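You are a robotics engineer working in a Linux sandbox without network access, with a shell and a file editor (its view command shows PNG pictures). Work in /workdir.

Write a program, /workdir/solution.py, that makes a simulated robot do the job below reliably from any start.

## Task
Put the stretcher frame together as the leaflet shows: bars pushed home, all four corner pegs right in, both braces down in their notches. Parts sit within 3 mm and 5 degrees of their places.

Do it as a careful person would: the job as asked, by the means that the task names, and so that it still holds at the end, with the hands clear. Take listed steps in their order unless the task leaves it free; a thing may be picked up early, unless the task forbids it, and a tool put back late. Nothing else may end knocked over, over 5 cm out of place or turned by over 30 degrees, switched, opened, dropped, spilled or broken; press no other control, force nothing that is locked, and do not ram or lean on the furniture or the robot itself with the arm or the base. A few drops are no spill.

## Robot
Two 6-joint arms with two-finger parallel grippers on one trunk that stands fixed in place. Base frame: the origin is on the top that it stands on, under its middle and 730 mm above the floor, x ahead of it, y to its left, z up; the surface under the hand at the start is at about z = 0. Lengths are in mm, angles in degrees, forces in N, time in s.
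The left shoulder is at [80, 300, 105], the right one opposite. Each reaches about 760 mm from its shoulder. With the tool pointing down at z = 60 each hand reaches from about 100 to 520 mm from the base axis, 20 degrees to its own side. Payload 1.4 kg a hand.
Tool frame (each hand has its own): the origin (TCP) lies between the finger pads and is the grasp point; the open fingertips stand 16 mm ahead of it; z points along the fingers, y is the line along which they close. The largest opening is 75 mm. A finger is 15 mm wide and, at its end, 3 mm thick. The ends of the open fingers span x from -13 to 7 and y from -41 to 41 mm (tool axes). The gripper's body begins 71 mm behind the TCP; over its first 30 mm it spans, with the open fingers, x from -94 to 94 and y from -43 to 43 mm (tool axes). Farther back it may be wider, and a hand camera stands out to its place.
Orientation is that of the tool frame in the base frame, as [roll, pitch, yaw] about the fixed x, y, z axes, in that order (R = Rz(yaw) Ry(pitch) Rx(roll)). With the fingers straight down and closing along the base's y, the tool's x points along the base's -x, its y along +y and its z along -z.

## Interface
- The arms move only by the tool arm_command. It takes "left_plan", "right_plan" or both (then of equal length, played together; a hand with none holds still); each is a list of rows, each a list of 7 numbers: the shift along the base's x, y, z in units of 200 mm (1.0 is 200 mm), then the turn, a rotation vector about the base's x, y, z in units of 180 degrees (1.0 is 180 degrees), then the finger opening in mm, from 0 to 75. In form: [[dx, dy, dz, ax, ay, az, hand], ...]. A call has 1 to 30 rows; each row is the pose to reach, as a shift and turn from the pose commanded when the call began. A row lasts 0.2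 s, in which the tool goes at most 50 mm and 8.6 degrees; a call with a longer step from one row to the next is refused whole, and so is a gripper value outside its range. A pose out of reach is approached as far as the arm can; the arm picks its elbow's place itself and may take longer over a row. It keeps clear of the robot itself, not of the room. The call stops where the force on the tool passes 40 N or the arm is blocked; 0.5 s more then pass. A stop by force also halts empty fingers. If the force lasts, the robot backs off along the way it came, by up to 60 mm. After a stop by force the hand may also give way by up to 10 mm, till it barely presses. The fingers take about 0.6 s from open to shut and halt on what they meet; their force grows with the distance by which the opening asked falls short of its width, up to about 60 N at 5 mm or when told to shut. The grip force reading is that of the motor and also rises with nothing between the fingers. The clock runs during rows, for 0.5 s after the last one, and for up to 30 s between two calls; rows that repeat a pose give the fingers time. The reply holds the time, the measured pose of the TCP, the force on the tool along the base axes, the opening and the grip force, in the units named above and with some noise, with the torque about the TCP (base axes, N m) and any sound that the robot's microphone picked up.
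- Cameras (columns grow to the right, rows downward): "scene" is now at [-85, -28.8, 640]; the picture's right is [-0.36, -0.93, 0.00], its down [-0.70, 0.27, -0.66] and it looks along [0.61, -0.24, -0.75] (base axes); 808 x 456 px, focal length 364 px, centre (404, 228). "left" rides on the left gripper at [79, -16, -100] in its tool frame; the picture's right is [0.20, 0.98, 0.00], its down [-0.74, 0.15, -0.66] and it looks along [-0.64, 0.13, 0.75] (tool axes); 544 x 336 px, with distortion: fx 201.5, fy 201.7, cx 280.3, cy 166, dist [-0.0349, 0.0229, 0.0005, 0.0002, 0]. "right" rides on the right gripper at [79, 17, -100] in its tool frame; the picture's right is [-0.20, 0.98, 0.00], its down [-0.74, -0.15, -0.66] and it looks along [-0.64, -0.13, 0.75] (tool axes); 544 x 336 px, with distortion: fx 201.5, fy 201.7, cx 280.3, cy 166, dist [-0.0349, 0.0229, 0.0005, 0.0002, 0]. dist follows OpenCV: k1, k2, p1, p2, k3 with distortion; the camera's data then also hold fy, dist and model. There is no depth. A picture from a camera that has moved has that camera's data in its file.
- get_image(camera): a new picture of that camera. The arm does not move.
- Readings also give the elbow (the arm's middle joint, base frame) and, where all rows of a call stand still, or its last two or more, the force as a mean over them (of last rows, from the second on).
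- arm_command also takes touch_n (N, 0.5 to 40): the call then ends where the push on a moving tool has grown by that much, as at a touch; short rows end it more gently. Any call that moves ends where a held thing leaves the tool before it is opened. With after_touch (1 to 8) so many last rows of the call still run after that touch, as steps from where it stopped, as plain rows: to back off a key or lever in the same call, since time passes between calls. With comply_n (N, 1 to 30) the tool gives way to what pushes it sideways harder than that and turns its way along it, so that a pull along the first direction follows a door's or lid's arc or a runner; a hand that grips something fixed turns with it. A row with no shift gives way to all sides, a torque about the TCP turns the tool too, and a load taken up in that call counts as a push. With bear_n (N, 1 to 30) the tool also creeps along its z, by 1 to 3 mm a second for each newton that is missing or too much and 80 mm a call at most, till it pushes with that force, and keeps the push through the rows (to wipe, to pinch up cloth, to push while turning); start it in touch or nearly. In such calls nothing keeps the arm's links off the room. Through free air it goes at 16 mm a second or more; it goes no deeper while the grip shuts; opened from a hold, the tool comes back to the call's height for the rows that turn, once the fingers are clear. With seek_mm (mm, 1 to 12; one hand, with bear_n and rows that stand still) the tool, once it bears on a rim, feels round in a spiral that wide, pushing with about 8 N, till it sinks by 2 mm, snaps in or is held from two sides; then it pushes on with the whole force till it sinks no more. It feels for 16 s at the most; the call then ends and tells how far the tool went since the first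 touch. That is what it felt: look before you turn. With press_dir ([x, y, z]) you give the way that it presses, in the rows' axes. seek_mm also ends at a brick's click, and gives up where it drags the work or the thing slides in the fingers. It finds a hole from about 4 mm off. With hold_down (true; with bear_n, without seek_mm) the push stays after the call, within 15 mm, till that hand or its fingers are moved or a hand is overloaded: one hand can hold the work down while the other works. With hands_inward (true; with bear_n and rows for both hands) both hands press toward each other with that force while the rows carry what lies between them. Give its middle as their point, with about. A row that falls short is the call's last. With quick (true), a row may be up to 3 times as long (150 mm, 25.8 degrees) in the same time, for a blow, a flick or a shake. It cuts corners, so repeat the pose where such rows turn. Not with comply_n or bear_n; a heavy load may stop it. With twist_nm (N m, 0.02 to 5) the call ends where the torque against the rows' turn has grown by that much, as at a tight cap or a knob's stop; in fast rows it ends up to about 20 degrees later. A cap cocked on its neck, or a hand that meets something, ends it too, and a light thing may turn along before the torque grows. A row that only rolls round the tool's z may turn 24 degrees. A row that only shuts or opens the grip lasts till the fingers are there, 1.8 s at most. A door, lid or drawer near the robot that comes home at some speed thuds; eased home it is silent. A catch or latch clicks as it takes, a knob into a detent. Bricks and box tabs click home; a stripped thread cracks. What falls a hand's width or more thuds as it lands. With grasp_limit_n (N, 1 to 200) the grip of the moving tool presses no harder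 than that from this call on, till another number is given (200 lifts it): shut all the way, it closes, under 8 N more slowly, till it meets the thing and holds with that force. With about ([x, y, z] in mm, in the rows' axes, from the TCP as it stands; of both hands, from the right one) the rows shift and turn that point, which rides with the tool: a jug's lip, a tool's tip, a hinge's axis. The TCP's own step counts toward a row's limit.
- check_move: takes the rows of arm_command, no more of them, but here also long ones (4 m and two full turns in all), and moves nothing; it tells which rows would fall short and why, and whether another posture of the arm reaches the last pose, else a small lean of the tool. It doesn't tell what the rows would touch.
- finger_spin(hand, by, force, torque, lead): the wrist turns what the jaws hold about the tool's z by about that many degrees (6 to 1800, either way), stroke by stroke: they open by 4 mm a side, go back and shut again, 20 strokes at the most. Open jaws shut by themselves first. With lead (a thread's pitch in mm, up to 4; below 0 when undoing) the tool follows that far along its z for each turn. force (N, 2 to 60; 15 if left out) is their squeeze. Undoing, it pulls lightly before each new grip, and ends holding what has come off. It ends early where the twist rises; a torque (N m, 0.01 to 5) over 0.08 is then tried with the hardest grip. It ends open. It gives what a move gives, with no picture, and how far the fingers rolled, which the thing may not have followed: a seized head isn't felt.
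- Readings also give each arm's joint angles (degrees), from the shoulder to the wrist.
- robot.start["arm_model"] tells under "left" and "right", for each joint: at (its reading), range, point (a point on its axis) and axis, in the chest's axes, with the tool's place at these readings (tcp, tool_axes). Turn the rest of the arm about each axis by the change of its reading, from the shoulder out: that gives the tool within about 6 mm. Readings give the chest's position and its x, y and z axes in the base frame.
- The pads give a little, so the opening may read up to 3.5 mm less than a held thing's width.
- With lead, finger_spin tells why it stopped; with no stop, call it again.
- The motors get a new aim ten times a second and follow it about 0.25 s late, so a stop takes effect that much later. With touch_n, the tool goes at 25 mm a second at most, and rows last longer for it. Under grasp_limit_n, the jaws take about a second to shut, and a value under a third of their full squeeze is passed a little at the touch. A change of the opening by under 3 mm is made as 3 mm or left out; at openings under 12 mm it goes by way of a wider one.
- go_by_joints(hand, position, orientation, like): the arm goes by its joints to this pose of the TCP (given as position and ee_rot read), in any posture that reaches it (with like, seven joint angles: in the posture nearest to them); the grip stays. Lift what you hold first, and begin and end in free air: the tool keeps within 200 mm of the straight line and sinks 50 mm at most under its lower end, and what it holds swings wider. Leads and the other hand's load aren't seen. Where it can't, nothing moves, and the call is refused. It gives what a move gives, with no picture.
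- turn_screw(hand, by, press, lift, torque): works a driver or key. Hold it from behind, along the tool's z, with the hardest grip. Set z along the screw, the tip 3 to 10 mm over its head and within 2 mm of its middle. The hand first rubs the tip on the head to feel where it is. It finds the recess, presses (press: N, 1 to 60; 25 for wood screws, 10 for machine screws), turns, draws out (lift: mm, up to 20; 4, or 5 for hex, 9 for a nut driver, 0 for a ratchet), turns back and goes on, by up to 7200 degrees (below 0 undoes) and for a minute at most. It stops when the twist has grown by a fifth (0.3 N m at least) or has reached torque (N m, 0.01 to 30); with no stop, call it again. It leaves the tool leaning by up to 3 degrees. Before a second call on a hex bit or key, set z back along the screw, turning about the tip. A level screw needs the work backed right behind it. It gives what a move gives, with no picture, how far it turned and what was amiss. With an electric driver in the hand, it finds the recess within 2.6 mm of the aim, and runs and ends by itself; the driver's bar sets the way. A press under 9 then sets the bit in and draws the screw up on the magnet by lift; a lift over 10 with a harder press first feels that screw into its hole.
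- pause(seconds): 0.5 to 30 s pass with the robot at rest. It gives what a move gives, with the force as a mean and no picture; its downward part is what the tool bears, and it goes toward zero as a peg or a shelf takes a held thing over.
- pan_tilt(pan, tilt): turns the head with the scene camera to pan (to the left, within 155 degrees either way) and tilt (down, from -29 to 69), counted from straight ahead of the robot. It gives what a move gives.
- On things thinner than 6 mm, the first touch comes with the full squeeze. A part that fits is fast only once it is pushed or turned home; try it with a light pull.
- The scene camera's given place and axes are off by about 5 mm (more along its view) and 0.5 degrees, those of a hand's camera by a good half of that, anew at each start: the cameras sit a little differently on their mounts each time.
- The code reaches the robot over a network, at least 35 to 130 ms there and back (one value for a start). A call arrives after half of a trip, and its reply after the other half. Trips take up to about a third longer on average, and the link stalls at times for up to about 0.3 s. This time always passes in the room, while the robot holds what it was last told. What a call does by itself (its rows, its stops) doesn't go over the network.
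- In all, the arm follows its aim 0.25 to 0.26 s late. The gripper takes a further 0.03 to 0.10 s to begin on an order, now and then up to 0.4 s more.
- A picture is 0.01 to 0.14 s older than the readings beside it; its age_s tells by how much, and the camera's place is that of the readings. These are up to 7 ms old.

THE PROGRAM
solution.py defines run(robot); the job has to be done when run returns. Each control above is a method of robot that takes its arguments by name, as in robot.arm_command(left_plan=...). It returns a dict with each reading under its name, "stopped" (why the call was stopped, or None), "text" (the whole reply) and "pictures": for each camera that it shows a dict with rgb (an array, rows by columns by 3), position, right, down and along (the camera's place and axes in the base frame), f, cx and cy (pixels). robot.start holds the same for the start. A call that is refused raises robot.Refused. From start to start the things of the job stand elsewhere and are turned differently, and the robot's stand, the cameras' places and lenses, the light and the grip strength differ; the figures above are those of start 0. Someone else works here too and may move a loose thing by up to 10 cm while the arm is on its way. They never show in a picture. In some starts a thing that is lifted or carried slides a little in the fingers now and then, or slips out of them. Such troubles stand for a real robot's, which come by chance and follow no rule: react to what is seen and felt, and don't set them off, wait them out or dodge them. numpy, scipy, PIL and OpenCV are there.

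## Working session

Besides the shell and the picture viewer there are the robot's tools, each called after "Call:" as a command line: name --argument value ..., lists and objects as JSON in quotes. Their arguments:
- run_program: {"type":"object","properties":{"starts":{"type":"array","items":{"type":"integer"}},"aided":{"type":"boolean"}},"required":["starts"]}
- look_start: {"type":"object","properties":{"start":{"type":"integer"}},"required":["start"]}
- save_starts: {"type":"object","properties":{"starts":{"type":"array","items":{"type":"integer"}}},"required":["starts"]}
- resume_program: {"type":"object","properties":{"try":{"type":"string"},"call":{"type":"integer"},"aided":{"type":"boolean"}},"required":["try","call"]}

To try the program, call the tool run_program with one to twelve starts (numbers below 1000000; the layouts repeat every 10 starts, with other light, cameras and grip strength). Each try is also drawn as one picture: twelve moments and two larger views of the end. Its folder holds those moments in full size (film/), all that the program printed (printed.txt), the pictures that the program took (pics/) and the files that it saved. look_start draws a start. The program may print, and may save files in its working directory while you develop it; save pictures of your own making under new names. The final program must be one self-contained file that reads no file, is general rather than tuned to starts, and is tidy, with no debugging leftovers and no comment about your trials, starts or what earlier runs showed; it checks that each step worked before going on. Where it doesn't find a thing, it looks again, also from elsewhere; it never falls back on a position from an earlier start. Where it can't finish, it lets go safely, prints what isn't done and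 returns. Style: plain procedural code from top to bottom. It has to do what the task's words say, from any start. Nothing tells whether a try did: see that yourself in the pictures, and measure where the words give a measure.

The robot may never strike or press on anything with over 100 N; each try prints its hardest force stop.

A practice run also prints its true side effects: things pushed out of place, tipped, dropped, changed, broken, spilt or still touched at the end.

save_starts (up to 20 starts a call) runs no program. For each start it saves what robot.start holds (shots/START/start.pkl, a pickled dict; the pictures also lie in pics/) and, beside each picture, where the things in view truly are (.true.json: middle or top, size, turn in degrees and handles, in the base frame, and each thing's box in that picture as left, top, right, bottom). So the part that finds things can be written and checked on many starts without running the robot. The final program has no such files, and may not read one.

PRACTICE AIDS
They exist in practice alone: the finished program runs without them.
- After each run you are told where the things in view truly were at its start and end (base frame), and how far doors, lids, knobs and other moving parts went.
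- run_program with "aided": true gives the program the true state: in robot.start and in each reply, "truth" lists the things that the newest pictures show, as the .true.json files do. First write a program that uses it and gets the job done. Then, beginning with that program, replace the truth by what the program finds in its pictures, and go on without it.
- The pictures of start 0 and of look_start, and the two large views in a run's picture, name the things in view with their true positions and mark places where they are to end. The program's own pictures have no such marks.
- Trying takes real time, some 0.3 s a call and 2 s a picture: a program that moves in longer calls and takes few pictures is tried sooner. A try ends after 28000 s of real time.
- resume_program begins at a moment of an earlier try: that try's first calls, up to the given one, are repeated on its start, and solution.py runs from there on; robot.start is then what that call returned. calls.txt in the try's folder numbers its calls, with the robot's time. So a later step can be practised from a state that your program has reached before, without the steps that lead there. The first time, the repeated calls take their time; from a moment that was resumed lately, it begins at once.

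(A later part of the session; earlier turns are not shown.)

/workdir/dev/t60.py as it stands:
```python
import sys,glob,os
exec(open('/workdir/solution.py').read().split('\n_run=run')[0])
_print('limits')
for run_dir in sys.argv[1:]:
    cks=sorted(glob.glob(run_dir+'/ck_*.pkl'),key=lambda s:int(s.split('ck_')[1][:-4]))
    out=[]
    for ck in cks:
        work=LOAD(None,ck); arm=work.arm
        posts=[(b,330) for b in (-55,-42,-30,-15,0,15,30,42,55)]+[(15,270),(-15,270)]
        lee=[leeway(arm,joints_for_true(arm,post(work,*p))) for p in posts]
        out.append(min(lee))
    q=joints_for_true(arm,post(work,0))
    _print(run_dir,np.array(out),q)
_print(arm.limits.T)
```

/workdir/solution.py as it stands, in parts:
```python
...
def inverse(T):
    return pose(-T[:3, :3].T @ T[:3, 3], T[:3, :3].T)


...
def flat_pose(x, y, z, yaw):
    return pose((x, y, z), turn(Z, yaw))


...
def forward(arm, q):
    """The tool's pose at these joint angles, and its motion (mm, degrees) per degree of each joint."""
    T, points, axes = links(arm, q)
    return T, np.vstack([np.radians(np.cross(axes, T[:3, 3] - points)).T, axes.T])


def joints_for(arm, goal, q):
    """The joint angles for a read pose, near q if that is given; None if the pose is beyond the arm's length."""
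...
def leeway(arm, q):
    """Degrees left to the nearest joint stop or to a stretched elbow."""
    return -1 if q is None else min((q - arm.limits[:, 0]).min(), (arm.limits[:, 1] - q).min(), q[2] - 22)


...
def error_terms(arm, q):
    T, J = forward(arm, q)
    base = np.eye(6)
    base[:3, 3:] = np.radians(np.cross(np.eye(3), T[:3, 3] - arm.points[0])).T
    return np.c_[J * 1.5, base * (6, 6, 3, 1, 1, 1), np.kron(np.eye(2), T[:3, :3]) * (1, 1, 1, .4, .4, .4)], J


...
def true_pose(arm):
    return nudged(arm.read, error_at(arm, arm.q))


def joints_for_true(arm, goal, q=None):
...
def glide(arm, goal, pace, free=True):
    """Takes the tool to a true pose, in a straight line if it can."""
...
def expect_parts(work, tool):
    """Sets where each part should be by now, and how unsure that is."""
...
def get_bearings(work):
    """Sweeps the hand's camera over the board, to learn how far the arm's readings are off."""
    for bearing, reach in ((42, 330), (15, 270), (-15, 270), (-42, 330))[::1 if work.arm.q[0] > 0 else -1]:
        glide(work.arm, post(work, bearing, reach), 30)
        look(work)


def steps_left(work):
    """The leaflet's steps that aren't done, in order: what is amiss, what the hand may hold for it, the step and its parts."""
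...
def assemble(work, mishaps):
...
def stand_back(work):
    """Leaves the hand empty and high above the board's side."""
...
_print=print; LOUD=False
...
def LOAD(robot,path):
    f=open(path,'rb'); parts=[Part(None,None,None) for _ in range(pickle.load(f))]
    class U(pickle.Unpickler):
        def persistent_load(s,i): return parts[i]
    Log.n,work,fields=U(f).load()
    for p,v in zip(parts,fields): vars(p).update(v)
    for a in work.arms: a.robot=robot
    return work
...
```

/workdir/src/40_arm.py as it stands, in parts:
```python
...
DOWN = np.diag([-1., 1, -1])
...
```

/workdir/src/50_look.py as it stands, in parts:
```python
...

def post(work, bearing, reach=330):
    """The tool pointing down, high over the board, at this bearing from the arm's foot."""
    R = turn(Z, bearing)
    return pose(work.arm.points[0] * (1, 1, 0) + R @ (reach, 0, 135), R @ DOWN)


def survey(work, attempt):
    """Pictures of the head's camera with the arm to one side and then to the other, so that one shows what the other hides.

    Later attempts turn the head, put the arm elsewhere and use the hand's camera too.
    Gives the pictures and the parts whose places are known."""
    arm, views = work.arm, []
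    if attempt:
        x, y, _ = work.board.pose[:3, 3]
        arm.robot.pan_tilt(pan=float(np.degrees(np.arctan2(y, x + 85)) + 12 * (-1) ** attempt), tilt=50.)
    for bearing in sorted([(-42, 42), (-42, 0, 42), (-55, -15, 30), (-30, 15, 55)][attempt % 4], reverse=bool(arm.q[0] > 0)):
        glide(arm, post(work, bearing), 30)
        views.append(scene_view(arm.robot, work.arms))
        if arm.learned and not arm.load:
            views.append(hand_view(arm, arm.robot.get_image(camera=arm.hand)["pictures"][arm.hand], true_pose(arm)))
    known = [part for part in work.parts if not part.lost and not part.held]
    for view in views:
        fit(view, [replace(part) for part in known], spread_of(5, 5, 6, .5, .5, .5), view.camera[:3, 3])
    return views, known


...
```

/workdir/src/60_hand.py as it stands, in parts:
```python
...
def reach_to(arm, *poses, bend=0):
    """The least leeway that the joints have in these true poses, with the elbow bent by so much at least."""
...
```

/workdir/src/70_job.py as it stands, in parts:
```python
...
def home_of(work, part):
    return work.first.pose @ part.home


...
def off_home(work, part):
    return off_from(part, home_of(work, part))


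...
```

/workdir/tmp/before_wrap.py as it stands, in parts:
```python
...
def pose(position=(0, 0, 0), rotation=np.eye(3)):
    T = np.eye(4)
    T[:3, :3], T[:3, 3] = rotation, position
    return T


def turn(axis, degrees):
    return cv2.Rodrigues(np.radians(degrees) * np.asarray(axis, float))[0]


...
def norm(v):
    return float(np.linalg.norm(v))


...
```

```bash
cd /workdir && python3 - <<'EOF'
p='src/50_look.py'
s=open(p).read()
old=s[s.index('def post(work'):s.index('def survey(')]
new='''def post(work, bearing, reach=330):
    """The tool high over the board at this bearing from the arm's foot, pointing down as nearly as the wrist allows."""
    R = turn(Z, bearing)
    place = work.arm.points[0] * (1, 1, 0) + R @ (reach, 0, 135)
    poses = [pose(place, R @ turn(Y, -tilt) @ DOWN) for tilt in range(0, 22, 3)]
    return next((T for T in poses if reach_to(work.arm, T) > 3), poses[-1])


'''
open(p,'w').write(s.replace(old,new))
EOF
./mk e4; python3 dev/t60.py runs/055_start139 runs/049_start1{09,17,10}; ls dev; cat src/45_search.py
```

```text
limits
runs/055_start139 [4.3 4.1 4.1 4.2 4.3 4.4 4.4 4.4 4.5] [ 0.9 24.  73.4 83.5 89.3  3. ]
runs/049_start109 [5.2 5.1 5.2 5.1 5.1 5.2 5.2 5.3 5.3 5.3] [-0.6 21.1 77.4 82.4 89.1  1.5]
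runs/049_start117 [3.1 3.1 3.2 6.  3.2 3.4 3.4 3.  3. ] [-0.4 23.6 73.7 81.5 89.  -0.4]
runs/049_start110 [4.8 4.7 4.8 4.8 4.7 4.8 4.8 4.6 4.9] [-0.3 23.4 74.2 83.1 89.9 -7.2]
[[-148.  -88.    2.  -88.    2. -118.]
 [ 173.  118.  175.   88.  178.  118.]]
crop.py
dbg.py
dv.py
e1.py
e10.py
e11.py
e12.py
e13.py
e14.py
e15.py
e16.py
e2.py
e3.py
e4.py
e5.py
e6.py
e7.py
e8.py
e9.py
grid.py
kin.py
lint.py
logw.py
mont.py
replay.py
t1.py
t10.py
t11.py
t12.py
t13.py
t14.py
t15.py
t16.py
t17.py
t18.py
t19.py
t2.py
t20.py
t21.py
t22.py
t23.py
t24.py
t25.py
t26.py
t27.py
t28.py
t29.py
t3.py
t30.py
t31.py
t32.py
t33.py
t34.py
t35.py
t36.py
t37.py
t38.py
t39.py
t4.py
t40.py
t41.py
t42.py
t5.py
t50.py
t51.py
t52.py
t6.py
t60.py
t61.py
t7.py
t7a.py
t8.py
t9.py
x1.py
x2.py
x3.py
zoom.py


# ---------------------------------------------------------------- searching pictures for the board and the parts

def scene_view(robot, arms):
    """A new picture of the head's camera, with the pixels that the arms cover marked."""
    picture = robot.get_image(camera="scene")["pictures"]["scene"]
    view = make_view(picture, camera_pose(picture))
    for arm in arms:
        tool, points, _ = links(arm, arm.q)
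        gripper = place_of(tool, [(-30, 0, -85), (70, 0, -115), (-10, 0, -70), (0, 0, -15)])
        chain = np.vstack([points[0] * (1, 1, 0), points[1:], gripper])
        if arm.load and arm.load.kind != "peg":
            chain = np.vstack([chain, place_of(tool @ arm.in_hand, [(-120, 0, 0), (120, 0, 0)])])
        for centre in place_of(inverse(view.camera), np.linspace(chain[:-1], chain[1:], 12).reshape(-1, 3)):
            if centre[2] > 60:
                radius = int(56 * view.f[0] * norm(centre) / centre[2] ** 2)
                cv2.circle(view.hidden, project(view, centre[None])[0].astype(int).tolist(), radius, 1, -1)
    return view


def ground_grid(origin, half_x, half_y, cell):
    """Points of the plane z = 0 of a pose, as rows by columns by 3."""
    x, y = np.meshgrid(np.arange(-half_x, half_x + 1, cell), np.arange(-half_y, half_y + 1, cell))
    return place_of(origin, np.dstack([x, y, 0 * x]))


def tones_at(view, points):
    """The colours that the picture shows at a grid of points; not a number where they are out of sight."""
    local = place_of(inverse(view.camera), points.reshape(-1, 3))
    pixels = project(view, local)
    tone = cv2.remap(view.tone, pixels.reshape(*points.shape[:2], 2).astype(np.float32), None, cv2.INTER_LINEAR)
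    tone[~(in_sight(view, pixels) & (local[:, 2] > 30)).reshape(points.shape[:2])] = np.nan
    return tone


def covers(part, points, margin=0):
    """Which points lie over or under the part."""
    local = np.abs(place_of(inverse(part.pose), points))
    length, width = SIZES[part.kind][:2]
    return (local[..., 0] < length / 2 + margin) & (local[..., 1] < width / 2 + margin)


def floor_under(parts, points):
    """The height of what lies under each point."""
    sky = points.mean(0) + 1e5 * Z
    return sky[2] + cast(parts, sky, points - sky)[0] * (points[:, 2] - sky[2])


def at_rest(kind, where, others):
    """The pose of a part that is let down at this place, on the board or on what lies there."""
    length, width, height = SIZES[kind]
    level = flat_pose(*where[:2, 3], 0, yaw_of(where))
    points = ground_grid(np.eye(4), length / 2, width / 2, 4).reshape(-1, 3)
    floor = np.maximum(floor_under(others, place_of(level, points)), BOARD_TOP)
    slopes = ground_grid(np.eye(4), 14, 14, 1).reshape(-1, 3) * (.015, .03, 0)
    heights = (floor - slopes @ points.T).max(1)
    lean = turn(np.cross(slopes[heights.argmin()], Z), np.degrees(1))
    return lifted(level, heights.min() + height / 2) @ pose(rotation=lean) @ pose(-height / 2 * Z)


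def best_rectangle(evidence, grid, length, width, weights):
    """The score and flat pose of the best rectangle; `weights` tells what the evidence within each margin about it counts."""
    cell = norm(grid[0, 1] - grid[0, 0])
    middle = (np.array(evidence.shape[::-1]) - 1) / 2
    side = int(2 * norm(middle)) + 1
    size = lambda margin: tuple(2 * round((mm / 2 + margin) / cell) for mm in (length, width))
    total = lambda image, margin: cv2.boxFilter(image, -1, size(margin), normalize=False, borderType=cv2.BORDER_CONSTANT)
    best = (-np.inf, None, 0)
    for angle in np.arange(0, 180, 1.5):
        warp = cv2.getRotationMatrix2D(tuple(middle), angle, 1)
        warp[:, 2] += side / 2 - middle
        turned = cv2.warpAffine(evidence.astype(np.float32), warp, (side, side))
        _, score, _, at = cv2.minMaxLoc(sum(weight * total(turned, margin) for margin, weight in weights.items()))
        if score > best[0]:
            best = (score, cv2.invertAffineTransform(warp) @ (at[0] - .5, at[1] - .5, 1), angle)
    score, (column, row), angle = best
    across, down = grid[0, 1] - grid[0, 0], grid[1, 0] - grid[0, 0]
    yaw = angle + np.degrees(np.arctan2(across[1], across[0]))
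    return score * cell ** 2, flat_pose(*(grid[0, 0] + column * across + row * down), yaw)


def find_board(view):
    """The grey board on the wooden table, or None."""
    grid = ground_grid(pose((400, 0, BOARD_TOP)), 360, 960, 6)
    warmth = tones_at(view, grid)[..., 1]
    if np.isfinite(warmth).mean() < .1:
        return None
    evidence = np.nan_to_num(np.clip((np.nanpercentile(warmth[:, :70], 75) - .33 - warmth) / .12, -1, 1))
    _, where = best_rectangle(evidence, grid, *SIZES["board"][:2], {-24: -1, 0: 2, 24: -1})
    board = Part("board", flat_pose(*where[:2, 3], 0, yaw_of(where) % 180), lying(12, 1.5))
    fit(view, [board], spread_of(.01, .01, 4, .3, .3, .01), view.camera[:3, 3])
    return board if board.seen > 60 and board.share > .5 else None


def evidence_of(kind, views, board, grid):
    """For each point of the grid: up to 1 where a part of this kind shows over it, down to -1 where none does."""
    total, on_board = np.zeros(grid.shape[:2]), covers(board, grid, -4)
    for view in views:
        low, high = (tones_at(view, grid + z * Z) for z in (2, SIZES[kind][2] - 1))
        ground = low[on_board & np.isfinite(low[..., 0])]
        if len(ground) < 500:
            continue
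        grey = np.median(ground[ground[:, 1] < np.percentile(ground[:, 1], 70)], axis=0)
        channel, step = (2, .14) if kind == "holder" else (1, .2)
        total += np.nan_to_num(np.clip((np.minimum(low, high)[..., channel] - grey[channel] - step) / step * 1.7, -1, 1))
    return np.clip(total, -1, 1) * (on_board | (kind == "holder"))


def search(views, known, kinds):
    """Rough poses of parts of these kinds, as (kind, pose), apart from the parts that are known: the board and what lies on it."""
    board = known[0]
    grid = ground_grid(lifted(board.pose, BOARD_TOP), 480, 210, 3)
    evidence = {kind: evidence_of(kind, views, board, grid) for kind in kinds}
    free, kinds, found = np.ones(grid.shape[:2]), list(kinds), []
    for part in known[1:]:
        free[covers(part, grid, 3) & (part.kind != "peg")] = 0
    best = {kind: (np.inf, None) for kind in kinds}
    while kinds:
        fresh = set()
        while (kind := max(kinds, key=lambda k: best[k][0])) not in fresh:
            best[kind] = best_rectangle(evidence[kind] * free, grid, *SIZES[kind][:2], {0: 1.5, 6: -.5})
            fresh.add(kind)
        inside = covers(Part(kind, best[kind][1], None), grid)
        if (evidence[kind] * free)[inside].mean() > .25:
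            found.append((kind, best[kind][1]))
        free[cv2.dilate(inside.astype(np.uint8), np.ones((3, 3))) > 0] = 0
        kinds.remove(kind)
    return found


def dark_spots(views, known, last):
    """The likeliest places for the head of a fallen peg, not far from its last place."""
    heads = ground_grid(known[0].pose, 480, 220, 3)
    heads[..., 2] = floor_under(known, heads.reshape(-1, 3)).reshape(heads.shape[:2]) + HEAD_RADIUS
    votes = np.zeros(heads.shape[:2])
    for view in views:
        tone, eye = tones_at(view, heads), view.camera[:3, 3]
        depth, behind = (a.reshape(*votes.shape, -1) for a in cast(known, eye, heads.reshape(-1, 3) - eye))
        bare = np.isfinite(tone[..., 0]) & (behind == GREY).all(2)
        if bare.sum() > 500:
            tone = tone - np.median(tone[bare], axis=0)
            dark = ((tone[..., 0] < -.45) & (tone[..., 2] < -.1)).astype(np.uint8)
            stripes = sum(cv2.morphologyEx(cv2.dilate(dark, np.ones((3, 3))), cv2.MORPH_OPEN, np.ones(line))
                          for line in ((1, 19), (19, 1)))
            plain = np.isfinite(tone[..., 0]) & (depth[..., 0] > 1) & (behind[..., 0] > -.3) & (stripes == 0)
            votes += plain * (1.5 * dark - .5)
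    votes = cv2.blur(votes, (3, 3)) - np.linalg.norm(heads - last, axis=2) / 300
    peaks = (votes > 0) & (votes == cv2.dilate(votes, np.ones((15, 15))))
    return heads[peaks][np.argsort(-votes[peaks])[:3]]
```

```bash
cd /workdir && cat > dev/t62.py <<'EOF'
"""kinematic dry run of the whole job under random calibration errors and board places"""
import sys,glob,os,time
exec(open('/workdir/solution.py').read().split('\n_run=run')[0])
os.chdir('/workdir/tmp')
NOTES=[]
def print(*a,**k):
    if str(a[0]).startswith(('Trouble','Not')): NOTES.append(' '.join(map(str,a))+' @'+STEP[0])
STEP=['']
def DEBUG_NOTE(*a): pass
def DEBUG_FRAME(w): pass
def DEBUG_STEP(w,name): STEP[0]=name
def DEBUG_STROKE(*a): pass
LEAST=[99,'']; DRAWS=[0]
def goto(arm,q):
    arm.q=arm.aim=arm.motors=q; arm.read=forward(arm,q)[0]
def follow(arm,path,free):
    m=min(leeway(arm,q) for q in path)
    if m<LEAST[0]: LEAST[:]=m,STEP[0]+'/'+'<'.join(sys._getframe(k).f_code.co_name for k in (2,3))
    goto(arm,path[-1])
def trim(arm,goal,slack,point):
    q=joints_for_true(arm,goal,arm.q)
    if q is not None: follow(arm,[q],True)
    return True
def set_grip(arm,opening):
    arm.grip=opening
    arm.opening=opening or sys._getframe(1).f_locals['width']-1.5
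def look(work,*needed): expect_parts(work,true_pose(work.arm))
def relax(arm): pass
def take_up_aim(arm): pass
def error_at(arm,q): return error_terms(arm,q)[0]@arm.c
_draw=draw_along
def draw_along(*a): DRAWS[0]+=1; _draw(*a)
class R: Refused=KeyError
for seed in range(int(sys.argv[1]),int(sys.argv[2])):
    rng=np.random.default_rng(seed); t0=time.time()
    work=LOAD(R,'/workdir/runs/049_start110/ck_14.pkl'); arm=work.arm
    arm.c=rng.normal(size=18)*float(sys.argv[3])
    x=rng.uniform(360,385) if seed%2 else rng.uniform(400,450)
    new=flat_pose(x,rng.uniform(-330,-280),0,90+rng.uniform(-2.5,2.5))@inverse(work.board.pose)
    for p in work.parts: p.pose=new@p.pose
    NOTES.clear(); LEAST[:]=99,''; DRAWS[0]=0
    try:
        for a in range(4):
            for b in [(-42, 42), (-42, 0, 42), (-55, -15, 30), (-30, 15, 55)][a]: glide(arm,post(work,b),30)
        get_bearings(work)
        assemble(work,2); stand_back(work)
    except Trouble as e: NOTES.append('outer '+str(e))
    left=[a for a,*_ in steps_left(work)]
    e=error_at(arm,joints_for(arm,post(work,0),None))
    _print(seed,'OK ' if not left else 'BAD','x %.0f'%x,'err',e,'least %.1f'%LEAST[0],LEAST[1],'draws',DRAWS[0],NOTES,'%.0fs'%(time.time()-t0),flush=True)
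EOF
timeout 500 python3 dev/t62.py 0 6 1.0
```

```text
0 BAD x 415 err [ 5.  11.1  0.5 -0.2  0.1 -0.2] least 1.1 the second long bar isn't home/glide<travel draws 0 ["Trouble: the frame isn't square @the frame isn't square", "Trouble: the frame isn't square @the frame isn't square", "Trouble: the frame isn't square @the frame isn't square"] 4s
1 BAD x 365 err [ 4.6  5.7 -8.5 -1.3 -0.2  0.5] least 3.6 the frame isn't square/glide<<module> draws 0 ["Trouble: the frame isn't square @the frame isn't square", "Trouble: the frame isn't square @the frame isn't square", "Trouble: the frame isn't square @the frame isn't square"] 3s
2 BAD x 420 err [17.  -2.1 -0.6 -3.1 -3.9 -1.6] least 1.0 the long brace isn't down/glide<rise draws 0 ["Trouble: the frame isn't square @the frame isn't square", "Trouble: the frame isn't square @the frame isn't square", "Trouble: the frame isn't square @the frame isn't square"] 6s
3 BAD x 377 err [-12.3  11.2  15.    4.2  -3.6   3.1] least 1.8 the second long bar isn't home/glide<rise draws 0 ["Trouble: the frame isn't square @the frame isn't square", "Trouble: the frame isn't square @the frame isn't square", "Trouble: the frame isn't square @the frame isn't square"] 3s
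4 BAD x 409 err [-17.3  11.7 -11.5   1.8   2.7   0.2] least 1.1 the second long bar isn't home/glide<rise draws 0 ["Trouble: the frame isn't square @the frame isn't square", "Trouble: the frame isn't square @the frame isn't square", "Trouble: the frame isn't square @the frame isn't square"] 4s
5 BAD x 377 err [ -4.3 -24.   13.    0.6  -1.5  -2.1] least 5.9 the frame isn't square/glide<<module> draws 0 ["Trouble: the frame isn't square @the frame isn't square", "Trouble: the frame isn't square @the frame isn't square", "Trouble: the frame isn't square @the frame isn't square"] 3s
```

```bash
cd /workdir && python3 - <<'EOF'
p='dev/t62.py'
s=open(p).read()
s=s.replace("class R: Refused","""_push=push
def push(work,part,*a):
    _push(work,part,*a)
    if norm(off_home(work,part)[:3,3])<6 and part in work.bars: part.pose=home_of(work,part)
_check=check_brace
def check_brace(work,brace,height):
    if height<3: off_home(work,brace); brace.pose=home_of(work,brace)
    else: brace.pose=home_of(work,brace)@pose((off_home(work,brace)[0,3],0,0))
    _check(work,brace,height)
class R: Refused""")
open(p,'w').write(s)
EOF
(timeout 550 python3 dev/t62.py 0 90 1.2 > tmp/m0.txt &  timeout 550 python3 dev/t62.py 100 190 1.2 > tmp/m1.txt; wait); cat tmp/m0.txt tmp/m1.txt | grep -c OK;  cat tmp/m0.txt tmp/m1.txt | grep -v 'OK.*draws 0 \[\]' | cut -c1-330
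```

```text
179
0 OK  x 415 err [ 6.1 13.3  0.5 -0.2  0.1 -0.2] least 1.5 the second long bar isn't home/glide<travel draws 0 ["Trouble: a short bar doesn't go home in the first long bar @a short bar isn't home", "Trouble: a short bar doesn't go home in the first long bar @a short bar isn't home"] 6s
1 OK  x 365 err [  5.5   6.8 -10.3  -1.6  -0.2   0.6] least 3.2 the long brace isn't down/glide<<module> draws 0 ["Trouble: a short bar doesn't go home in the first long bar @a short bar isn't home", "Trouble: a short bar doesn't go home in the first long bar @a short bar isn't home"] 4s
2 OK  x 420 err [20.5 -2.6 -0.7 -3.8 -4.6 -2. ] least 1.2 the second long bar isn't home/glide<rise draws 0 ["Trouble: a short bar doesn't go home in the first long bar @a short bar isn't home", "Trouble: a short bar doesn't go home in the first long bar @a short bar isn't home"] 10s
3 OK  x 377 err [-14.9  13.4  18.1   5.   -4.4   3.8] least 1.4 the second long bar isn't home/glide<rise draws 0 ["Trouble: a short bar doesn't go home in the first long bar @a short bar isn't home", "Trouble: a short bar doesn't go home in the first long bar @a short bar isn't home"] 5s
4 OK  x 409 err [-20.8  14.  -13.8   2.2   3.2   0.2] least 1.6 the second long bar isn't home/glide<rise draws 0 ["Trouble: a short bar doesn't go home in the first long bar @a short bar isn't home", "Trouble: a short bar doesn't go home in the first long bar @a short bar isn't home"] 7s
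5 OK  x 377 err [ -5.2 -28.8  15.7   0.7  -1.8  -2.6] least 6.1 the long brace isn't down/glide<<module> draws 0 ["Trouble: a short bar doesn't go home in the first long bar @a short bar isn't home", "Trouble: a short bar doesn't go home in the first long bar @a short bar isn't home"] 6s
6 OK  x 431 err [25.8 10.5 -0.4 -1.8 -0.8 -2.7] least 1.6 the second long bar isn't home/glide<travel draws 0 ["Trouble: a short bar doesn't go home in the first long bar @a short bar isn't home", "Trouble: a short bar doesn't go home in the first long bar @a short bar isn't home"] 7s
7 OK  x 376 err [10.  12.9 -7.  -0.4 -1.6  2.5] least 3.2 the long brace isn't down/glide<<module> draws 0 ["Trouble: a short bar doesn't go home in the first long bar @a short bar isn't home", "Trouble: a short bar doesn't go home in the first long bar @a short bar isn't home"] 7s
8 OK  x 430 err [ 3.7 -0.4 20.3  5.5 -4.6 -3.5] least 1.5 the second long bar isn't home/glide<travel draws 0 ["Trouble: a short bar doesn't go home in the first long bar @a short bar isn't home", "Trouble: a short bar doesn't go home in the first long bar @a short bar isn't home"] 8s
9 OK  x 367 err [ 6.5  0.9 20.9 -3.2 -4.1  0.4] least 4.1 a corner peg isn't in/glide<rise draws 0 ["Trouble: a short bar doesn't go home in the first long bar @a short bar isn't home", "Trouble: a short bar doesn't go home in the first long bar @a short bar isn't home"] 4s
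10 OK  x 407 err [ 7.9 -8.8 20.6  0.5 -3.  -2.3] least 1.2 the long brace isn't down/glide<rise draws 0 ["Trouble: a short bar doesn't go home in the first long bar @a short bar isn't home", "Trouble: a short bar doesn't go home in the first long bar @a short bar isn't home"] 5s
11 OK  x 380 err [  2.6   2.7 -29.6  -1.9   6.    1. ] least 5.5 the long brace isn't down/glide<<module> draws 0 ["Trouble: a short bar doesn't go home in the first long bar @a short bar isn't home", "Trouble: a short bar doesn't go home in the first long bar @a short bar isn't home"] 5s
12 OK  x 413 err [-11.7 -17.6 -13.1  -2.6   4.9   2.3] least 1.0 the second long bar isn't home/glide<rise draws 0 ["Trouble: a short bar doesn't go home in the first long bar @a short bar isn't home", "Trouble: a short bar doesn't go home in the first long bar @a short bar isn't home"] 4s
13 OK  x 366 err [ 4.3 10.3 18.2 -1.4 -3.3  3. ] least 5.5 the long brace isn't down/glide<<module> draws 0 ["Trouble: a short bar doesn't go home in the first long bar @a short bar isn't home", "Trouble: a short bar doesn't go home in the first long bar @a short bar isn't home"] 4s
14 OK  x 449 err [35.8 13.   3.  -0.4 -6.9 -2.2] least 1.0 the second long bar isn't home/glide<travel draws 1 ["Trouble: a short bar doesn't go home in the first long bar @a short bar isn't home", "Trouble: a short bar doesn't go home in the first long bar @a short bar isn't home"] 29s
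15 OK  x 368 err [ -9.1 -15.7  -1.7   0.9  -0.8  -5.5] least 3.0 the long brace isn't down/glide<<module> draws 0 ["Trouble: a short bar doesn't go home in the first long bar @a short bar isn't home", "Trouble: a short bar doesn't go home in the first long bar @a short bar isn't home"] 5s
16 OK  x 448 err [ -9.8 -22.8 -18.2  -4.4   5.2  -1.4] least 1.7 the second long bar isn't home/glide<rise draws 0 ["Trouble: a short bar doesn't go home in the first long bar @a short bar isn't home", "Trouble: a short bar doesn't go home in the first long bar @a short bar isn't home"] 7s
17 OK  x 364 err [ 6.7 23.8 12.7  3.6 -4.7  3. ] least 1.4 the second long bar isn't home/glide<rise draws 0 ["Trouble: a short bar doesn't go home in the first long bar @a short bar isn't home", "Trouble: a short bar doesn't go home in the first long bar @a short bar isn't home"] 5s
18 OK  x 431 err [-1.8 -6.8 16.  -0.5 -3.4 -0.9] least 1.4 the second long bar isn't home/glide<travel draws 0 ["Trouble: a short bar doesn't go home in the first long bar @a short bar isn't home", "Trouble: a short bar doesn't go home in the first long bar @a short bar isn't home"] 6s
19 OK  x 376 err [  5.5 -11.2  -8.1  -1.1  -0.1   3.1] least 1.3 the second long bar isn't home/glide<travel draws 0 ["Trouble: a short bar doesn't go home in the first long bar @a short bar isn't home", "Trouble: a short bar doesn't go home in the first long bar @a short bar isn't home"] 4s
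20 OK  x 417 err [-16.5 -14.9 -22.1   0.8   5.5   0.4] least 1.3 the second long bar isn't home/glide<travel draws 0 ["Trouble: a short bar doesn't go home in the first long bar @a short bar isn't home", "Trouble: a short bar doesn't go home in the first long bar @a short bar isn't home"] 6s
21 OK  x 384 err [-2.2 -3.6 -7.5  0.6  4.3  2.3] least 5.2 the second long bar isn't home/glide<travel draws 0 ["Trouble: a short bar doesn't go home in the first long bar @a short bar isn't home", "Trouble: a short bar doesn't go home in the first long bar @a short bar isn't home"] 4s
22 OK  x 418 err [17.2 -4.7 12.9 -3.2 -5.5  2.6] least 1.5 the second long bar isn't home/glide<travel draws 0 ["Trouble: a short bar doesn't go home in the first long bar @a short bar isn't home", "Trouble: a short bar doesn't go home in the first long bar @a short bar isn't home"] 4s
23 OK  x 376 err [25.6  1.8 -2.4  0.1 -3.9  4.4] least 3.5 the long brace isn't down/glide<rise draws 0 ["Trouble: a short bar doesn't go home in the first long bar @a short bar isn't home", "Trouble: a short bar doesn't go home in the first long bar @a short bar isn't home"] 3s
24 OK  x 409 err [12.7 13.2  6.6 -0.9 -2.5  3.9] least 1.3 the long brace isn't down/glide<travel draws 0 ["Trouble: a short bar doesn't go home in the first long bar @a short bar isn't home", "Trouble: a short bar doesn't go home in the first long bar @a short bar isn't home"] 4s
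25 OK  x 367 err [26.8 -3.3  9.7  1.7 -4.8 -1. ] least 3.6 the long brace isn't down/glide<<module> draws 0 ["Trouble: a short bar doesn't go home in the first long bar @a short bar isn't home", "Trouble: a short bar doesn't go home in the first long bar @a short bar isn't home"] 4s
26 OK  x 417 err [-24.4 -25.6  29.9  -1.3  -0.7  -1.1] least 2.1 the second long bar isn't home/glide<travel draws 0 ["Trouble: a short bar doesn't go home in the first long bar @a short bar isn't home", "Trouble: a short bar doesn't go home in the first long bar @a short bar isn't home"] 5s
27 OK  x 380 err [  2.6   9.8 -14.1  -2.1   0.6   1. ] least 1.6 the second long bar isn't home/glide<travel draws 0 ["Trouble: a short bar doesn't go home in the first long bar @a short bar isn't home", "Trouble: a short bar doesn't go home in the first long bar @a short bar isn't home"] 4s
28 OK  x 431 err [  6.2 -24.3  -8.   -0.7  -0.2  -4.4] least 1.0 the short brace isn't down/glide<rise draws 0 ["Trouble: a short bar doesn't go home in the first long bar @a short bar isn't home", "Trouble: a short bar doesn't go home in the first long bar @a short bar isn't home"] 6s
29 OK  x 361 err [  6.  -12.7   4.8  -0.5  -1.3  -1. ] least 1.3 the second long bar isn't home/glide<travel draws 0 ["Trouble: a short bar doesn't go home in the first long bar @a short bar isn't home", "Trouble: a short bar doesn't go home in the first long bar @a short bar isn't home"] 5s
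30 OK  x 425 err [ 1.4 32.3 -1.6  1.6 -0.2 -1.8] least 1.2 the second long bar isn't home/glide<travel draws 0 ["Trouble: a short bar doesn't go home in the first long bar @a short bar isn't home", "Trouble: a short bar doesn't go home in the first long bar @a short bar isn't home"] 5s
31 OK  x 360 err [ 12.5   4.7 -16.5  -1.7   2.2   0.6] least 5.2 the long brace isn't down/glide<<module> draws 0 ["Trouble: a short bar doesn't go home in the first long bar @a short bar isn't home", "Trouble: a short bar doesn't go home in the first long bar @a short bar isn't home"] 4s
32 OK  x 402 err [ 5.5 18.  -8.9 -0.3  1.6  5.3] least 2.3 the short brace isn't down/glide<rise draws 0 ["Trouble: a short bar doesn't go home in the first long bar @a short bar isn't home", "Trouble: a short bar doesn't go home in the first long bar @a short bar isn't home"] 4s
33 OK  x 373 err [-8.3 11.3 15.4  3.  -1.7 -2. ] least 5.7 the long brace isn't down/glide<<module> draws 0 ["Trouble: a short bar doesn't go home in the first long bar @a short bar isn't home", "Trouble: a short bar doesn't go home in the first long bar @a short bar isn't home"] 4s
34 OK  x 405 err [-20.6   1.8  -6.3  -1.4   4.1   1.1] least 1.2 the second long bar isn't home/glide<travel draws 0 ["Trouble: a short bar doesn't go home in the first long bar @a short bar isn't home", "Trouble: a short bar doesn't go home in the first long bar @a short bar isn't home"] 4s
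35 OK  x 363 err [-26.2 -34.6  -8.6  -1.8   3.7  -4.8] least 5.1 the long brace isn't down/glide<<module> draws 0 ["Trouble: a short bar doesn't go home in the first long bar @a short bar isn't home", "Trouble: a short bar doesn't go home in the first long bar @a short bar isn't home"] 4s
36 OK  x 413 err [  7.6 -18.   -6.   -1.4  -0.9  -1.5] least 1.1 the second long bar isn't home/glide<rise draws 0 ["Trouble: a short bar doesn't go home in the first long bar @a short bar isn't home", "Trouble: a short bar doesn't go home in the first long bar @a short bar isn't home"] 4s
37 OK  x 362 err [-18.6  -1.5  28.1   0.4  -4.    1.5] least 4.5 the second long bar isn't home/glide<rise draws 0 ["Trouble: a short bar doesn't go home in the first long bar @a short bar isn't home", "Trouble: a short bar doesn't go home in the first long bar @a short bar isn't home"] 4s
38 OK  x 426 err [-14.1  24.9 -10.5   1.    2.9   1.6] least 1.0 the second long bar isn't home/glide<travel draws 0 ["Trouble: a short bar doesn't go home in the first long bar @a short bar isn't home", "Trouble: a short bar doesn't go home in the first long bar @a short bar isn't home"] 6s
39 OK  x 380 err [ 10.5  16.7 -11.    2.8   0.5  -1.2] least 1.8 the short brace isn't down/glide<rise draws 0 ["Trouble: a short bar doesn't go home in the first long bar @a short bar isn't home", "Trouble: a short bar doesn't go home in the first long bar @a short bar isn't home"] 4s
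40 OK  x 409 err [-4.7  3.5 12.9  1.7 -1.5  0.1] least 1.4 the short brace isn't down/glide<travel draws 0 ["Trouble: a short bar doesn't go home in the first long bar @a short bar isn't home", "Trouble: a short bar doesn't go home in the first long bar @a short bar isn't home"] 5s
41 OK  x 379 err [-5.  -3.3 -1.1 -0.1  0.9 -2.4] least 5.1 the long brace isn't down/glide<<module> draws 0 ["Trouble: a short bar doesn't go home in the first long bar @a short bar isn't home", "Trouble: a short bar doesn't go home in the first long bar @a short bar isn't home"] 4s
42 OK  x 441 err [-11.   17.3  -0.1   2.9   2.4   4.3] least 1.2 the short brace isn't down/glide<travel draws 0 ["Trouble: a short bar doesn't go home in the first long bar @a short bar isn't home", "Trouble: a short bar doesn't go home in the first long bar @a short bar isn't home"] 7s
43 OK  x 381 err [ 13.7  12.7 -11.8   5.1  -0.6  -1.5] least 1.2 the second long bar isn't home/glide<rise draws 0 ["Trouble: a short bar doesn't go home in the first long bar @a short bar isn't home", "Trouble: a short bar doesn't go home in the first long bar @a short bar isn't home"] 6s
44 OK  x 426 err [-11.3   6.7  -6.8  -2.2   3.4   1.7] least 1.7 the second long bar isn't home/glide<travel draws 0 ["Trouble: a short bar doesn't go home in the first long bar @a short bar isn't home", "Trouble: a short bar doesn't go home in the first long bar @a short bar isn't home"] 6s
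45 OK  x 361 err [-3.3 -3.8  4.5  1.5  0.7 -2.4] least 6.5 the long brace isn't down/glide<<module> draws 0 ["Trouble: a short bar doesn't go home in the first long bar @a short bar isn't home", "Trouble: a short bar doesn't go home in the first long bar @a short bar isn't home"] 4s
46 OK  x 400 err [ -1.1  -8.8 -11.2   1.9   3.4   1.8] least 3.2 the short brace isn't down/glide<rise draws 0 ["Trouble: a short bar doesn't go home in the first long bar @a short bar isn't home", "Trouble: a short bar doesn't go home in the first long bar @a short bar isn't home"] 5s
47 OK  x 383 err [22.4  2.5  7.3  1.7 -6.   1.6] least 1.2 the second long bar isn't home/glide<travel draws 0 ["Trouble: a short bar doesn't go home in the first long bar @a short bar isn't home", "Trouble: a short bar doesn't go home in the first long bar @a short bar isn't home"] 7s
48 OK  x 437 err [ -2.1  -9.4 -15.1   0.5   6.5   1.3] least 2.3 the second long bar isn't home/glide<travel draws 0 ["Trouble: a short bar doesn't go home in the first long bar @a short bar isn't home", "Trouble: a short bar doesn't go home in the first long bar @a short bar isn't home"] 7s
49 OK  x 380 err [  3.9  -2.3 -16.9  -2.8  -0.1   0.9] least 1.1 the short brace isn't down/glide<travel draws 0 ["Trouble: a short bar doesn't go home in the first long bar @a short bar isn't home", "Trouble: a short bar doesn't go home in the first long bar @a short bar isn't home"] 4s
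50 OK  x 401 err [ 8.1  0.1 11.8 -2.  -3.9  0.9] least 1.4 the second long bar isn't home/glide<travel draws 0 ["Trouble: a short bar doesn't go home in the first long bar @a short bar isn't home", "Trouble: a short bar doesn't go home in the first long bar @a short bar isn't home"] 4s
51 OK  x 384 err [-17.1  13.1   8.3  -0.1   1.6   1.2] least 5.2 the second long bar isn't home/glide<travel draws 0 ["Trouble: a short bar doesn't go home in the first long bar @a short bar isn't home", "Trouble: a short bar doesn't go home in the first long bar @a short bar isn't home"] 4s
52 OK  x 438 err [ 0.7 -4.  -5.5  0.4 -0.7 -1.4] least 1.0 the second long bar isn't home/glide<rise draws 0 ["Trouble: a short bar doesn't go home in the first long bar @a short bar isn't home", "Trouble: a short bar doesn't go home in the first long bar @a short bar isn't home"] 7s
< truncated lines 55-131 >
... 8.6 -24.8  -0.9  -0.8  -3.3  -3.9] least 3.2 the long brace isn't down/glide<<module> draws 0 ["Trouble: a short bar doesn't go home in the first long bar @a short bar isn't home", "Trouble: a short bar doesn't go home in the first long bar @a short bar isn't home"] 4s
140 OK  x 408 err [-13.1  -5.9 -19.7   0.4   7.4  -2.2] least 1.3 the short brace isn't down/glide<rise draws 0 ["Trouble: a short bar doesn't go home in the first long bar @a short bar isn't home", "Trouble: a short bar doesn't go home in the first long bar @a short bar isn't home"] 5s
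141 OK  x 367 err [  6.5  -3.2 -25.1   0.5   2.7   0.1] least 3.1 the long brace isn't down/glide<get_bearings draws 0 ["Trouble: a short bar doesn't go home in the first long bar @a short bar isn't home", "Trouble: a short bar doesn't go home in the first long bar @a short bar isn't home"] 4s
142 OK  x 438 err [-16.2  -6.9  29.2  -1.4  -3.5  -0.2] least 1.6 the second long bar isn't home/glide<rise draws 0 ["Trouble: a short bar doesn't go home in the first long bar @a short bar isn't home", "Trouble: a short bar doesn't go home in the first long bar @a short bar isn't home"] 5s
143 OK  x 370 err [-5.7  5.8 -0.7  2.4  1.4 -1.7] least 5.5 the long brace isn't down/glide<<module> draws 0 ["Trouble: a short bar doesn't go home in the first long bar @a short bar isn't home", "Trouble: a short bar doesn't go home in the first long bar @a short bar isn't home"] 4s
144 OK  x 433 err [-12.5   1.4  18.5   0.   -1.5  -1. ] least 1.1 the second long bar isn't home/glide<rise draws 0 ["Trouble: a short bar doesn't go home in the first long bar @a short bar isn't home", "Trouble: a short bar doesn't go home in the first long bar @a short bar isn't home"] 5s
145 OK  x 377 err [ 22.4 -20.8   5.6   0.5  -4.   -2.4] least 4.0 the long brace isn't down/glide<<module> draws 0 ["Trouble: a short bar doesn't go home in the first long bar @a short bar isn't home", "Trouble: a short bar doesn't go home in the first long bar @a short bar isn't home"] 4s
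146 OK  x 417 err [ -1.  -26.9   1.6  -1.5  -3.5  -0.4] least 1.1 the second long bar isn't home/glide<rise draws 0 ["Trouble: a short bar doesn't go home in the first long bar @a short bar isn't home", "Trouble: a short bar doesn't go home in the first long bar @a short bar isn't home"] 4s
147 OK  x 383 err [ 10.4   1.4 -12.3  -2.2   1.7  -1.1] least 5.3 the long brace isn't down/glide<<module> draws 0 ["Trouble: a short bar doesn't go home in the first long bar @a short bar isn't home", "Trouble: a short bar doesn't go home in the first long bar @a short bar isn't home"] 4s
148 OK  x 416 err [-38.4  -5.6  -4.8  -0.2   1.7   5.2] least 1.2 the second long bar isn't home/glide<travel draws 0 ["Trouble: a short bar doesn't go home in the first long bar @a short bar isn't home", "Trouble: a short bar doesn't go home in the first long bar @a short bar isn't home"] 4s
149 OK  x 375 err [ 7.2 27.1  4.7  1.3  0.8  5.3] least 6.5 the long brace isn't down/glide<<module> draws 0 ["Trouble: a short bar doesn't go home in the first long bar @a short bar isn't home", "Trouble: a short bar doesn't go home in the first long bar @a short bar isn't home"] 4s
150 OK  x 449 err [-12.2  -3.    6.5   2.4   2.7   2.1] least 1.4 the second long bar isn't home/glide<travel draws 0 ["Trouble: a short bar doesn't go home in the first long bar @a short bar isn't home", "Trouble: a short bar doesn't go home in the first long bar @a short bar isn't home"] 6s
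151 OK  x 361 err [-3.3 -2.7 20.   0.6 -1.8 -4.3] least 2.5 the second long bar isn't home/glide<rise draws 0 ["Trouble: a short bar doesn't go home in the first long bar @a short bar isn't home", "Trouble: a short bar doesn't go home in the first long bar @a short bar isn't home"] 4s
152 OK  x 411 err [  2.3 -24.    4.9   2.1  -1.2  -2.1] least 1.3 the second long bar isn't home/glide<travel draws 0 ["Trouble: a short bar doesn't go home in the first long bar @a short bar isn't home", "Trouble: a short bar doesn't go home in the first long bar @a short bar isn't home"] 5s
153 OK  x 382 err [ -8.8  15.2 -13.7   0.6   4.1   4.4] least 4.4 the second long bar isn't home/glide<travel draws 0 ["Trouble: a short bar doesn't go home in the first long bar @a short bar isn't home", "Trouble: a short bar doesn't go home in the first long bar @a short bar isn't home"] 4s
154 OK  x 446 err [ 9.9  3.2 -4.  -0.2 -3.2  3.1] least 1.3 the second long bar isn't home/glide<travel draws 1 ["Trouble: a short bar doesn't go home in the first long bar @a short bar isn't home", "Trouble: a short bar doesn't go home in the first long bar @a short bar isn't home"] 26s
155 OK  x 364 err [ 7.8 -2.8 22.1 -4.8 -4.4  5.7] least 4.9 the long brace isn't down/glide<<module> draws 0 ["Trouble: a short bar doesn't go home in the first long bar @a short bar isn't home", "Trouble: a short bar doesn't go home in the first long bar @a short bar isn't home"] 5s
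156 OK  x 408 err [20.8 14.5 18.6 -1.4 -6.  -0.1] least 1.0 the second long bar isn't home/glide<rise draws 0 ["Trouble: a short bar doesn't go home in the first long bar @a short bar isn't home", "Trouble: a short bar doesn't go home in the first long bar @a short bar isn't home"] 5s
157 OK  x 360 err [-12.9  14.4  31.5   2.8  -1.5   1.2] least 5.4 the second long bar isn't home/glide<rise draws 0 ["Trouble: a short bar doesn't go home in the first long bar @a short bar isn't home", "Trouble: a short bar doesn't go home in the first long bar @a short bar isn't home"] 4s
158 OK  x 440 err [25.6 -5.1  4.7 -4.2 -4.2  6.8] least 1.0 the second long bar isn't home/glide<rise draws 0 ["Trouble: a short bar doesn't go home in the first long bar @a short bar isn't home", "Trouble: a short bar doesn't go home in the first long bar @a short bar isn't home"] 5s
159 OK  x 382 err [ -7.6 -22.3  11.8  -3.9  -0.8  -3.6] least 5.8 the long brace isn't down/glide<<module> draws 0 ["Trouble: a short bar doesn't go home in the first long bar @a short bar isn't home", "Trouble: a short bar doesn't go home in the first long bar @a short bar isn't home"] 5s
160 OK  x 421 err [ 17.7 -19.2   0.4   0.2   0.9   0.7] least 2.1 the short brace isn't down/glide<rise draws 0 ["Trouble: a short bar doesn't go home in the first long bar @a short bar isn't home", "Trouble: a short bar doesn't go home in the first long bar @a short bar isn't home"] 5s
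161 OK  x 381 err [ -3.4  38.3 -26.7   3.2   5.9   5.6] least 5.1 the second long bar isn't home/glide<travel draws 0 ["Trouble: a short bar doesn't go home in the first long bar @a short bar isn't home", "Trouble: a short bar doesn't go home in the first long bar @a short bar isn't home"] 4s
162 OK  x 419 err [ 9.  20.6 11.7 -1.3 -5.  -0.6] least 1.2 the short brace isn't down/glide<rise draws 0 ["Trouble: a short bar doesn't go home in the first long bar @a short bar isn't home", "Trouble: a short bar doesn't go home in the first long bar @a short bar isn't home"] 5s
163 OK  x 368 err [-12.8  -2.9  -7.3   1.7   6.1  -4.5] least 3.0 the second long bar isn't home/glide<rise draws 0 ["Trouble: a short bar doesn't go home in the first long bar @a short bar isn't home", "Trouble: a short bar doesn't go home in the first long bar @a short bar isn't home"] 4s
164 OK  x 417 err [ 2.9 -0.8 18.7 -2.2 -0.8  2.4] least 3.3 the second long bar isn't home/glide<travel draws 0 ["Trouble: a short bar doesn't go home in the first long bar @a short bar isn't home", "Trouble: a short bar doesn't go home in the first long bar @a short bar isn't home"] 5s
165 OK  x 377 err [ -6.4  18.2 -15.9  -2.1  -0.4   6.1] least 1.9 the second long bar isn't home/glide<travel draws 0 ["Trouble: a short bar doesn't go home in the first long bar @a short bar isn't home", "Trouble: a short bar doesn't go home in the first long bar @a short bar isn't home"] 4s
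166 OK  x 436 err [ -3.   -5.  -24.7   0.1   5.    0.3] least 1.3 the short brace isn't down/glide<rise draws 0 ["Trouble: a short bar doesn't go home in the first long bar @a short bar isn't home", "Trouble: a short bar doesn't go home in the first long bar @a short bar isn't home"] 5s
167 OK  x 368 err [-4.2 24.3  3.7  0.6  0.4  2.1] least 5.5 the long brace isn't down/glide<<module> draws 0 ["Trouble: a short bar doesn't go home in the first long bar @a short bar isn't home", "Trouble: a short bar doesn't go home in the first long bar @a short bar isn't home"] 4s
168 OK  x 450 err [ 10.3 -25.7  -5.6   0.6  -1.9  -3. ] least 1.1 the second long bar isn't home/glide<travel draws 0 ["Trouble: a short bar doesn't go home in the first long bar @a short bar isn't home", "Trouble: a short bar doesn't go home in the first long bar @a short bar isn't home"] 5s
169 OK  x 362 err [-21.8  -3.8  -2.4  -1.4   3.8   1. ] least 6.4 the long brace isn't down/glide<<module> draws 0 ["Trouble: a short bar doesn't go home in the first long bar @a short bar isn't home", "Trouble: a short bar doesn't go home in the first long bar @a short bar isn't home"] 4s
170 OK  x 441 err [-5.   4.  -9.9 -4.3  7.5  0.4] least 3.3 the second long bar isn't home/glide<travel draws 0 ["Trouble: a short bar doesn't go home in the first long bar @a short bar isn't home", "Trouble: a short bar doesn't go home in the first long bar @a short bar isn't home"] 6s
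171 OK  x 384 err [-6.8  3.   3.3 -3.8 -0.5  2.1] least 2.8 the second long bar isn't home/glide<rise draws 0 ["Trouble: a short bar doesn't go home in the first long bar @a short bar isn't home", "Trouble: a short bar doesn't go home in the first long bar @a short bar isn't home"] 4s
172 OK  x 413 err [ -1.  -10.    3.1  -2.8  -1.6   1. ] least 1.6 the second long bar isn't home/glide<travel draws 0 ["Trouble: a short bar doesn't go home in the first long bar @a short bar isn't home", "Trouble: a short bar doesn't go home in the first long bar @a short bar isn't home"] 5s
173 OK  x 378 err [18.8 25.1 -6.  -0.6 -1.7  1.4] least 3.2 the long brace isn't down/glide<<module> draws 0 ["Trouble: a short bar doesn't go home in the first long bar @a short bar isn't home", "Trouble: a short bar doesn't go home in the first long bar @a short bar isn't home"] 5s
174 OK  x 403 err [ 0.9 14.2 -1.3  1.8  0.3  1.1] least 1.1 the second long bar isn't home/glide<travel draws 0 ["Trouble: a short bar doesn't go home in the first long bar @a short bar isn't home", "Trouble: a short bar doesn't go home in the first long bar @a short bar isn't home"] 5s
175 OK  x 365 err [-14.3   6.1   0.7  -7.2   1.3   0.7] least 5.3 the long brace isn't down/glide<<module> draws 0 ["Trouble: a short bar doesn't go home in the first long bar @a short bar isn't home", "Trouble: a short bar doesn't go home in the first long bar @a short bar isn't home"] 4s
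176 OK  x 427 err [-13.7  -9.3  -4.8  -0.4   2.9   4.6] least 1.7 the second long bar isn't home/glide<travel draws 0 ["Trouble: a short bar doesn't go home in the first long bar @a short bar isn't home", "Trouble: a short bar doesn't go home in the first long bar @a short bar isn't home"] 5s
177 OK  x 377 err [10.3 22.4 17.1 -2.3 -4.6  3.5] least 3.0 the short brace isn't down/glide<rise draws 0 ["Trouble: a short bar doesn't go home in the first long bar @a short bar isn't home", "Trouble: a short bar doesn't go home in the first long bar @a short bar isn't home"] 4s
178 OK  x 417 err [  2.1 -16.   12.2  -3.   -2.8   3.1] least 1.1 the second long bar isn't home/glide<travel draws 0 ["Trouble: a short bar doesn't go home in the first long bar @a short bar isn't home", "Trouble: a short bar doesn't go home in the first long bar @a short bar isn't home"] 3s
179 OK  x 381 err [-8.7 12.   8.9  4.4 -2.4  0.2] least 1.1 the second long bar isn't home/glide<travel draws 0 ["Trouble: a short bar doesn't go home in the first long bar @a short bar isn't home", "Trouble: a short bar doesn't go home in the first long bar @a short bar isn't home"] 4s
180 OK  x 412 err [ 5.  14.2 -4.2  2.5  0.1  0.7] least 1.3 the second long bar isn't home/glide<travel draws 0 ["Trouble: a short bar doesn't go home in the first long bar @a short bar isn't home", "Trouble: a short bar doesn't go home in the first long bar @a short bar isn't home"] 5s
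181 OK  x 362 err [21.2 -2.6 17.7  2.1 -8.6 -4.4] least 2.8 the short brace isn't down/glide<rise draws 0 ["Trouble: a short bar doesn't go home in the first long bar @a short bar isn't home", "Trouble: a short bar doesn't go home in the first long bar @a short bar isn't home"] 4s
182 OK  x 435 err [-23.5  -6.1  -9.3   2.1   4.   -3.4] least 1.7 the short brace isn't down/glide<travel draws 0 ["Trouble: a short bar doesn't go home in the first long bar @a short bar isn't home", "Trouble: a short bar doesn't go home in the first long bar @a short bar isn't home"] 4s
183 OK  x 379 err [-29.4  15.2 -15.8   0.3   6.1   3.6] least 4.8 the second long bar isn't home/glide<travel draws 0 ["Trouble: a short bar doesn't go home in the first long bar @a short bar isn't home", "Trouble: a short bar doesn't go home in the first long bar @a short bar isn't home"] 3s
184 OK  x 436 err [ 4.   6.7 -5.5 -2.4  1.7 -2.2] least 1.6 the second long bar isn't home/glide<rise draws 0 ["Trouble: a short bar doesn't go home in the first long bar @a short bar isn't home", "Trouble: a short bar doesn't go home in the first long bar @a short bar isn't home"] 4s
185 OK  x 376 err [-6.   8.2  5.6  3.9  0.3  2.5] least 5.8 the long brace isn't down/glide<<module> draws 0 ["Trouble: a short bar doesn't go home in the first long bar @a short bar isn't home", "Trouble: a short bar doesn't go home in the first long bar @a short bar isn't home"] 3s
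186 OK  x 425 err [-17.7  -7.  -14.1  -1.1   3.9   1.3] least 1.1 the second long bar isn't home/glide<travel draws 0 ["Trouble: a short bar doesn't go home in the first long bar @a short bar isn't home", "Trouble: a short bar doesn't go home in the first long bar @a short bar isn't home"] 4s
187 OK  x 371 err [  6.9 -10.4 -12.3   1.1   2.   -2.4] least 2.5 the second long bar isn't home/glide<rise draws 0 ["Trouble: a short bar doesn't go home in the first long bar @a short bar isn't home", "Trouble: a short bar doesn't go home in the first long bar @a short bar isn't home"] 3s
188 OK  x 413 err [-10.1  10.5   3.3  -5.4   1.3   1.6] least 1.2 the long brace isn't down/glide<rise draws 0 ["Trouble: a short bar doesn't go home in the first long bar @a short bar isn't home", "Trouble: a short bar doesn't go home in the first long bar @a short bar isn't home"] 4s
189 OK  x 384 err [ -9.8  -4.1 -17.2   0.2   1.    1.5] least 1.3 the short brace isn't down/glide<travel draws 0 ["Trouble: a short bar doesn't go home in the first long bar @a short bar isn't home", "Trouble: a short bar doesn't go home in the first long bar @a short bar isn't home"] 3s
```

```bash
cd /workdir && cat tmp/m0.txt tmp/m1.txt | sed -E "s/\"Trouble: a short bar doesn't go home in the first long bar @a short bar isn't home\"(, )?//g" > tmp/m.txt; grep -v -E 'OK.*draws 0 \[\]' tmp/m.txt | cut -c1-300; echo; awk '{for(i=1;i<=NF;i++) if($i=="least") print $(i+1)}' tmp/m.txt | sort -n | head -5
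```

```text
14 OK  x 449 err [35.8 13.   3.  -0.4 -6.9 -2.2] least 1.0 the second long bar isn't home/glide<travel draws 1 [] 29s
108 OK  x 442 err [-18.1  30.5 -13.7   1.1   0.4   4.9] least 1.2 the second long bar isn't home/glide<travel draws 1 [] 70s
125 BAD x 377 err [ -3.  -40.7  37.6   0.   -8.4  -5.4] least 3.1 the long brace isn't down/glide<<module> draws 0 ["Trouble: the second long bar doesn't go home @the second long bar isn't home"] 4s
132 OK  x 448 err [ 12.9 -18.4  19.3  -0.5  -5.1   1.4] least 1.1 the second long bar isn't home/glide<travel draws 1 [] 17s
154 OK  x 446 err [ 9.9  3.2 -4.  -0.2 -3.2  3.1] least 1.3 the second long bar isn't home/glide<travel draws 1 [] 26s

1.0
1.0
1.0
1.0
1.0
```

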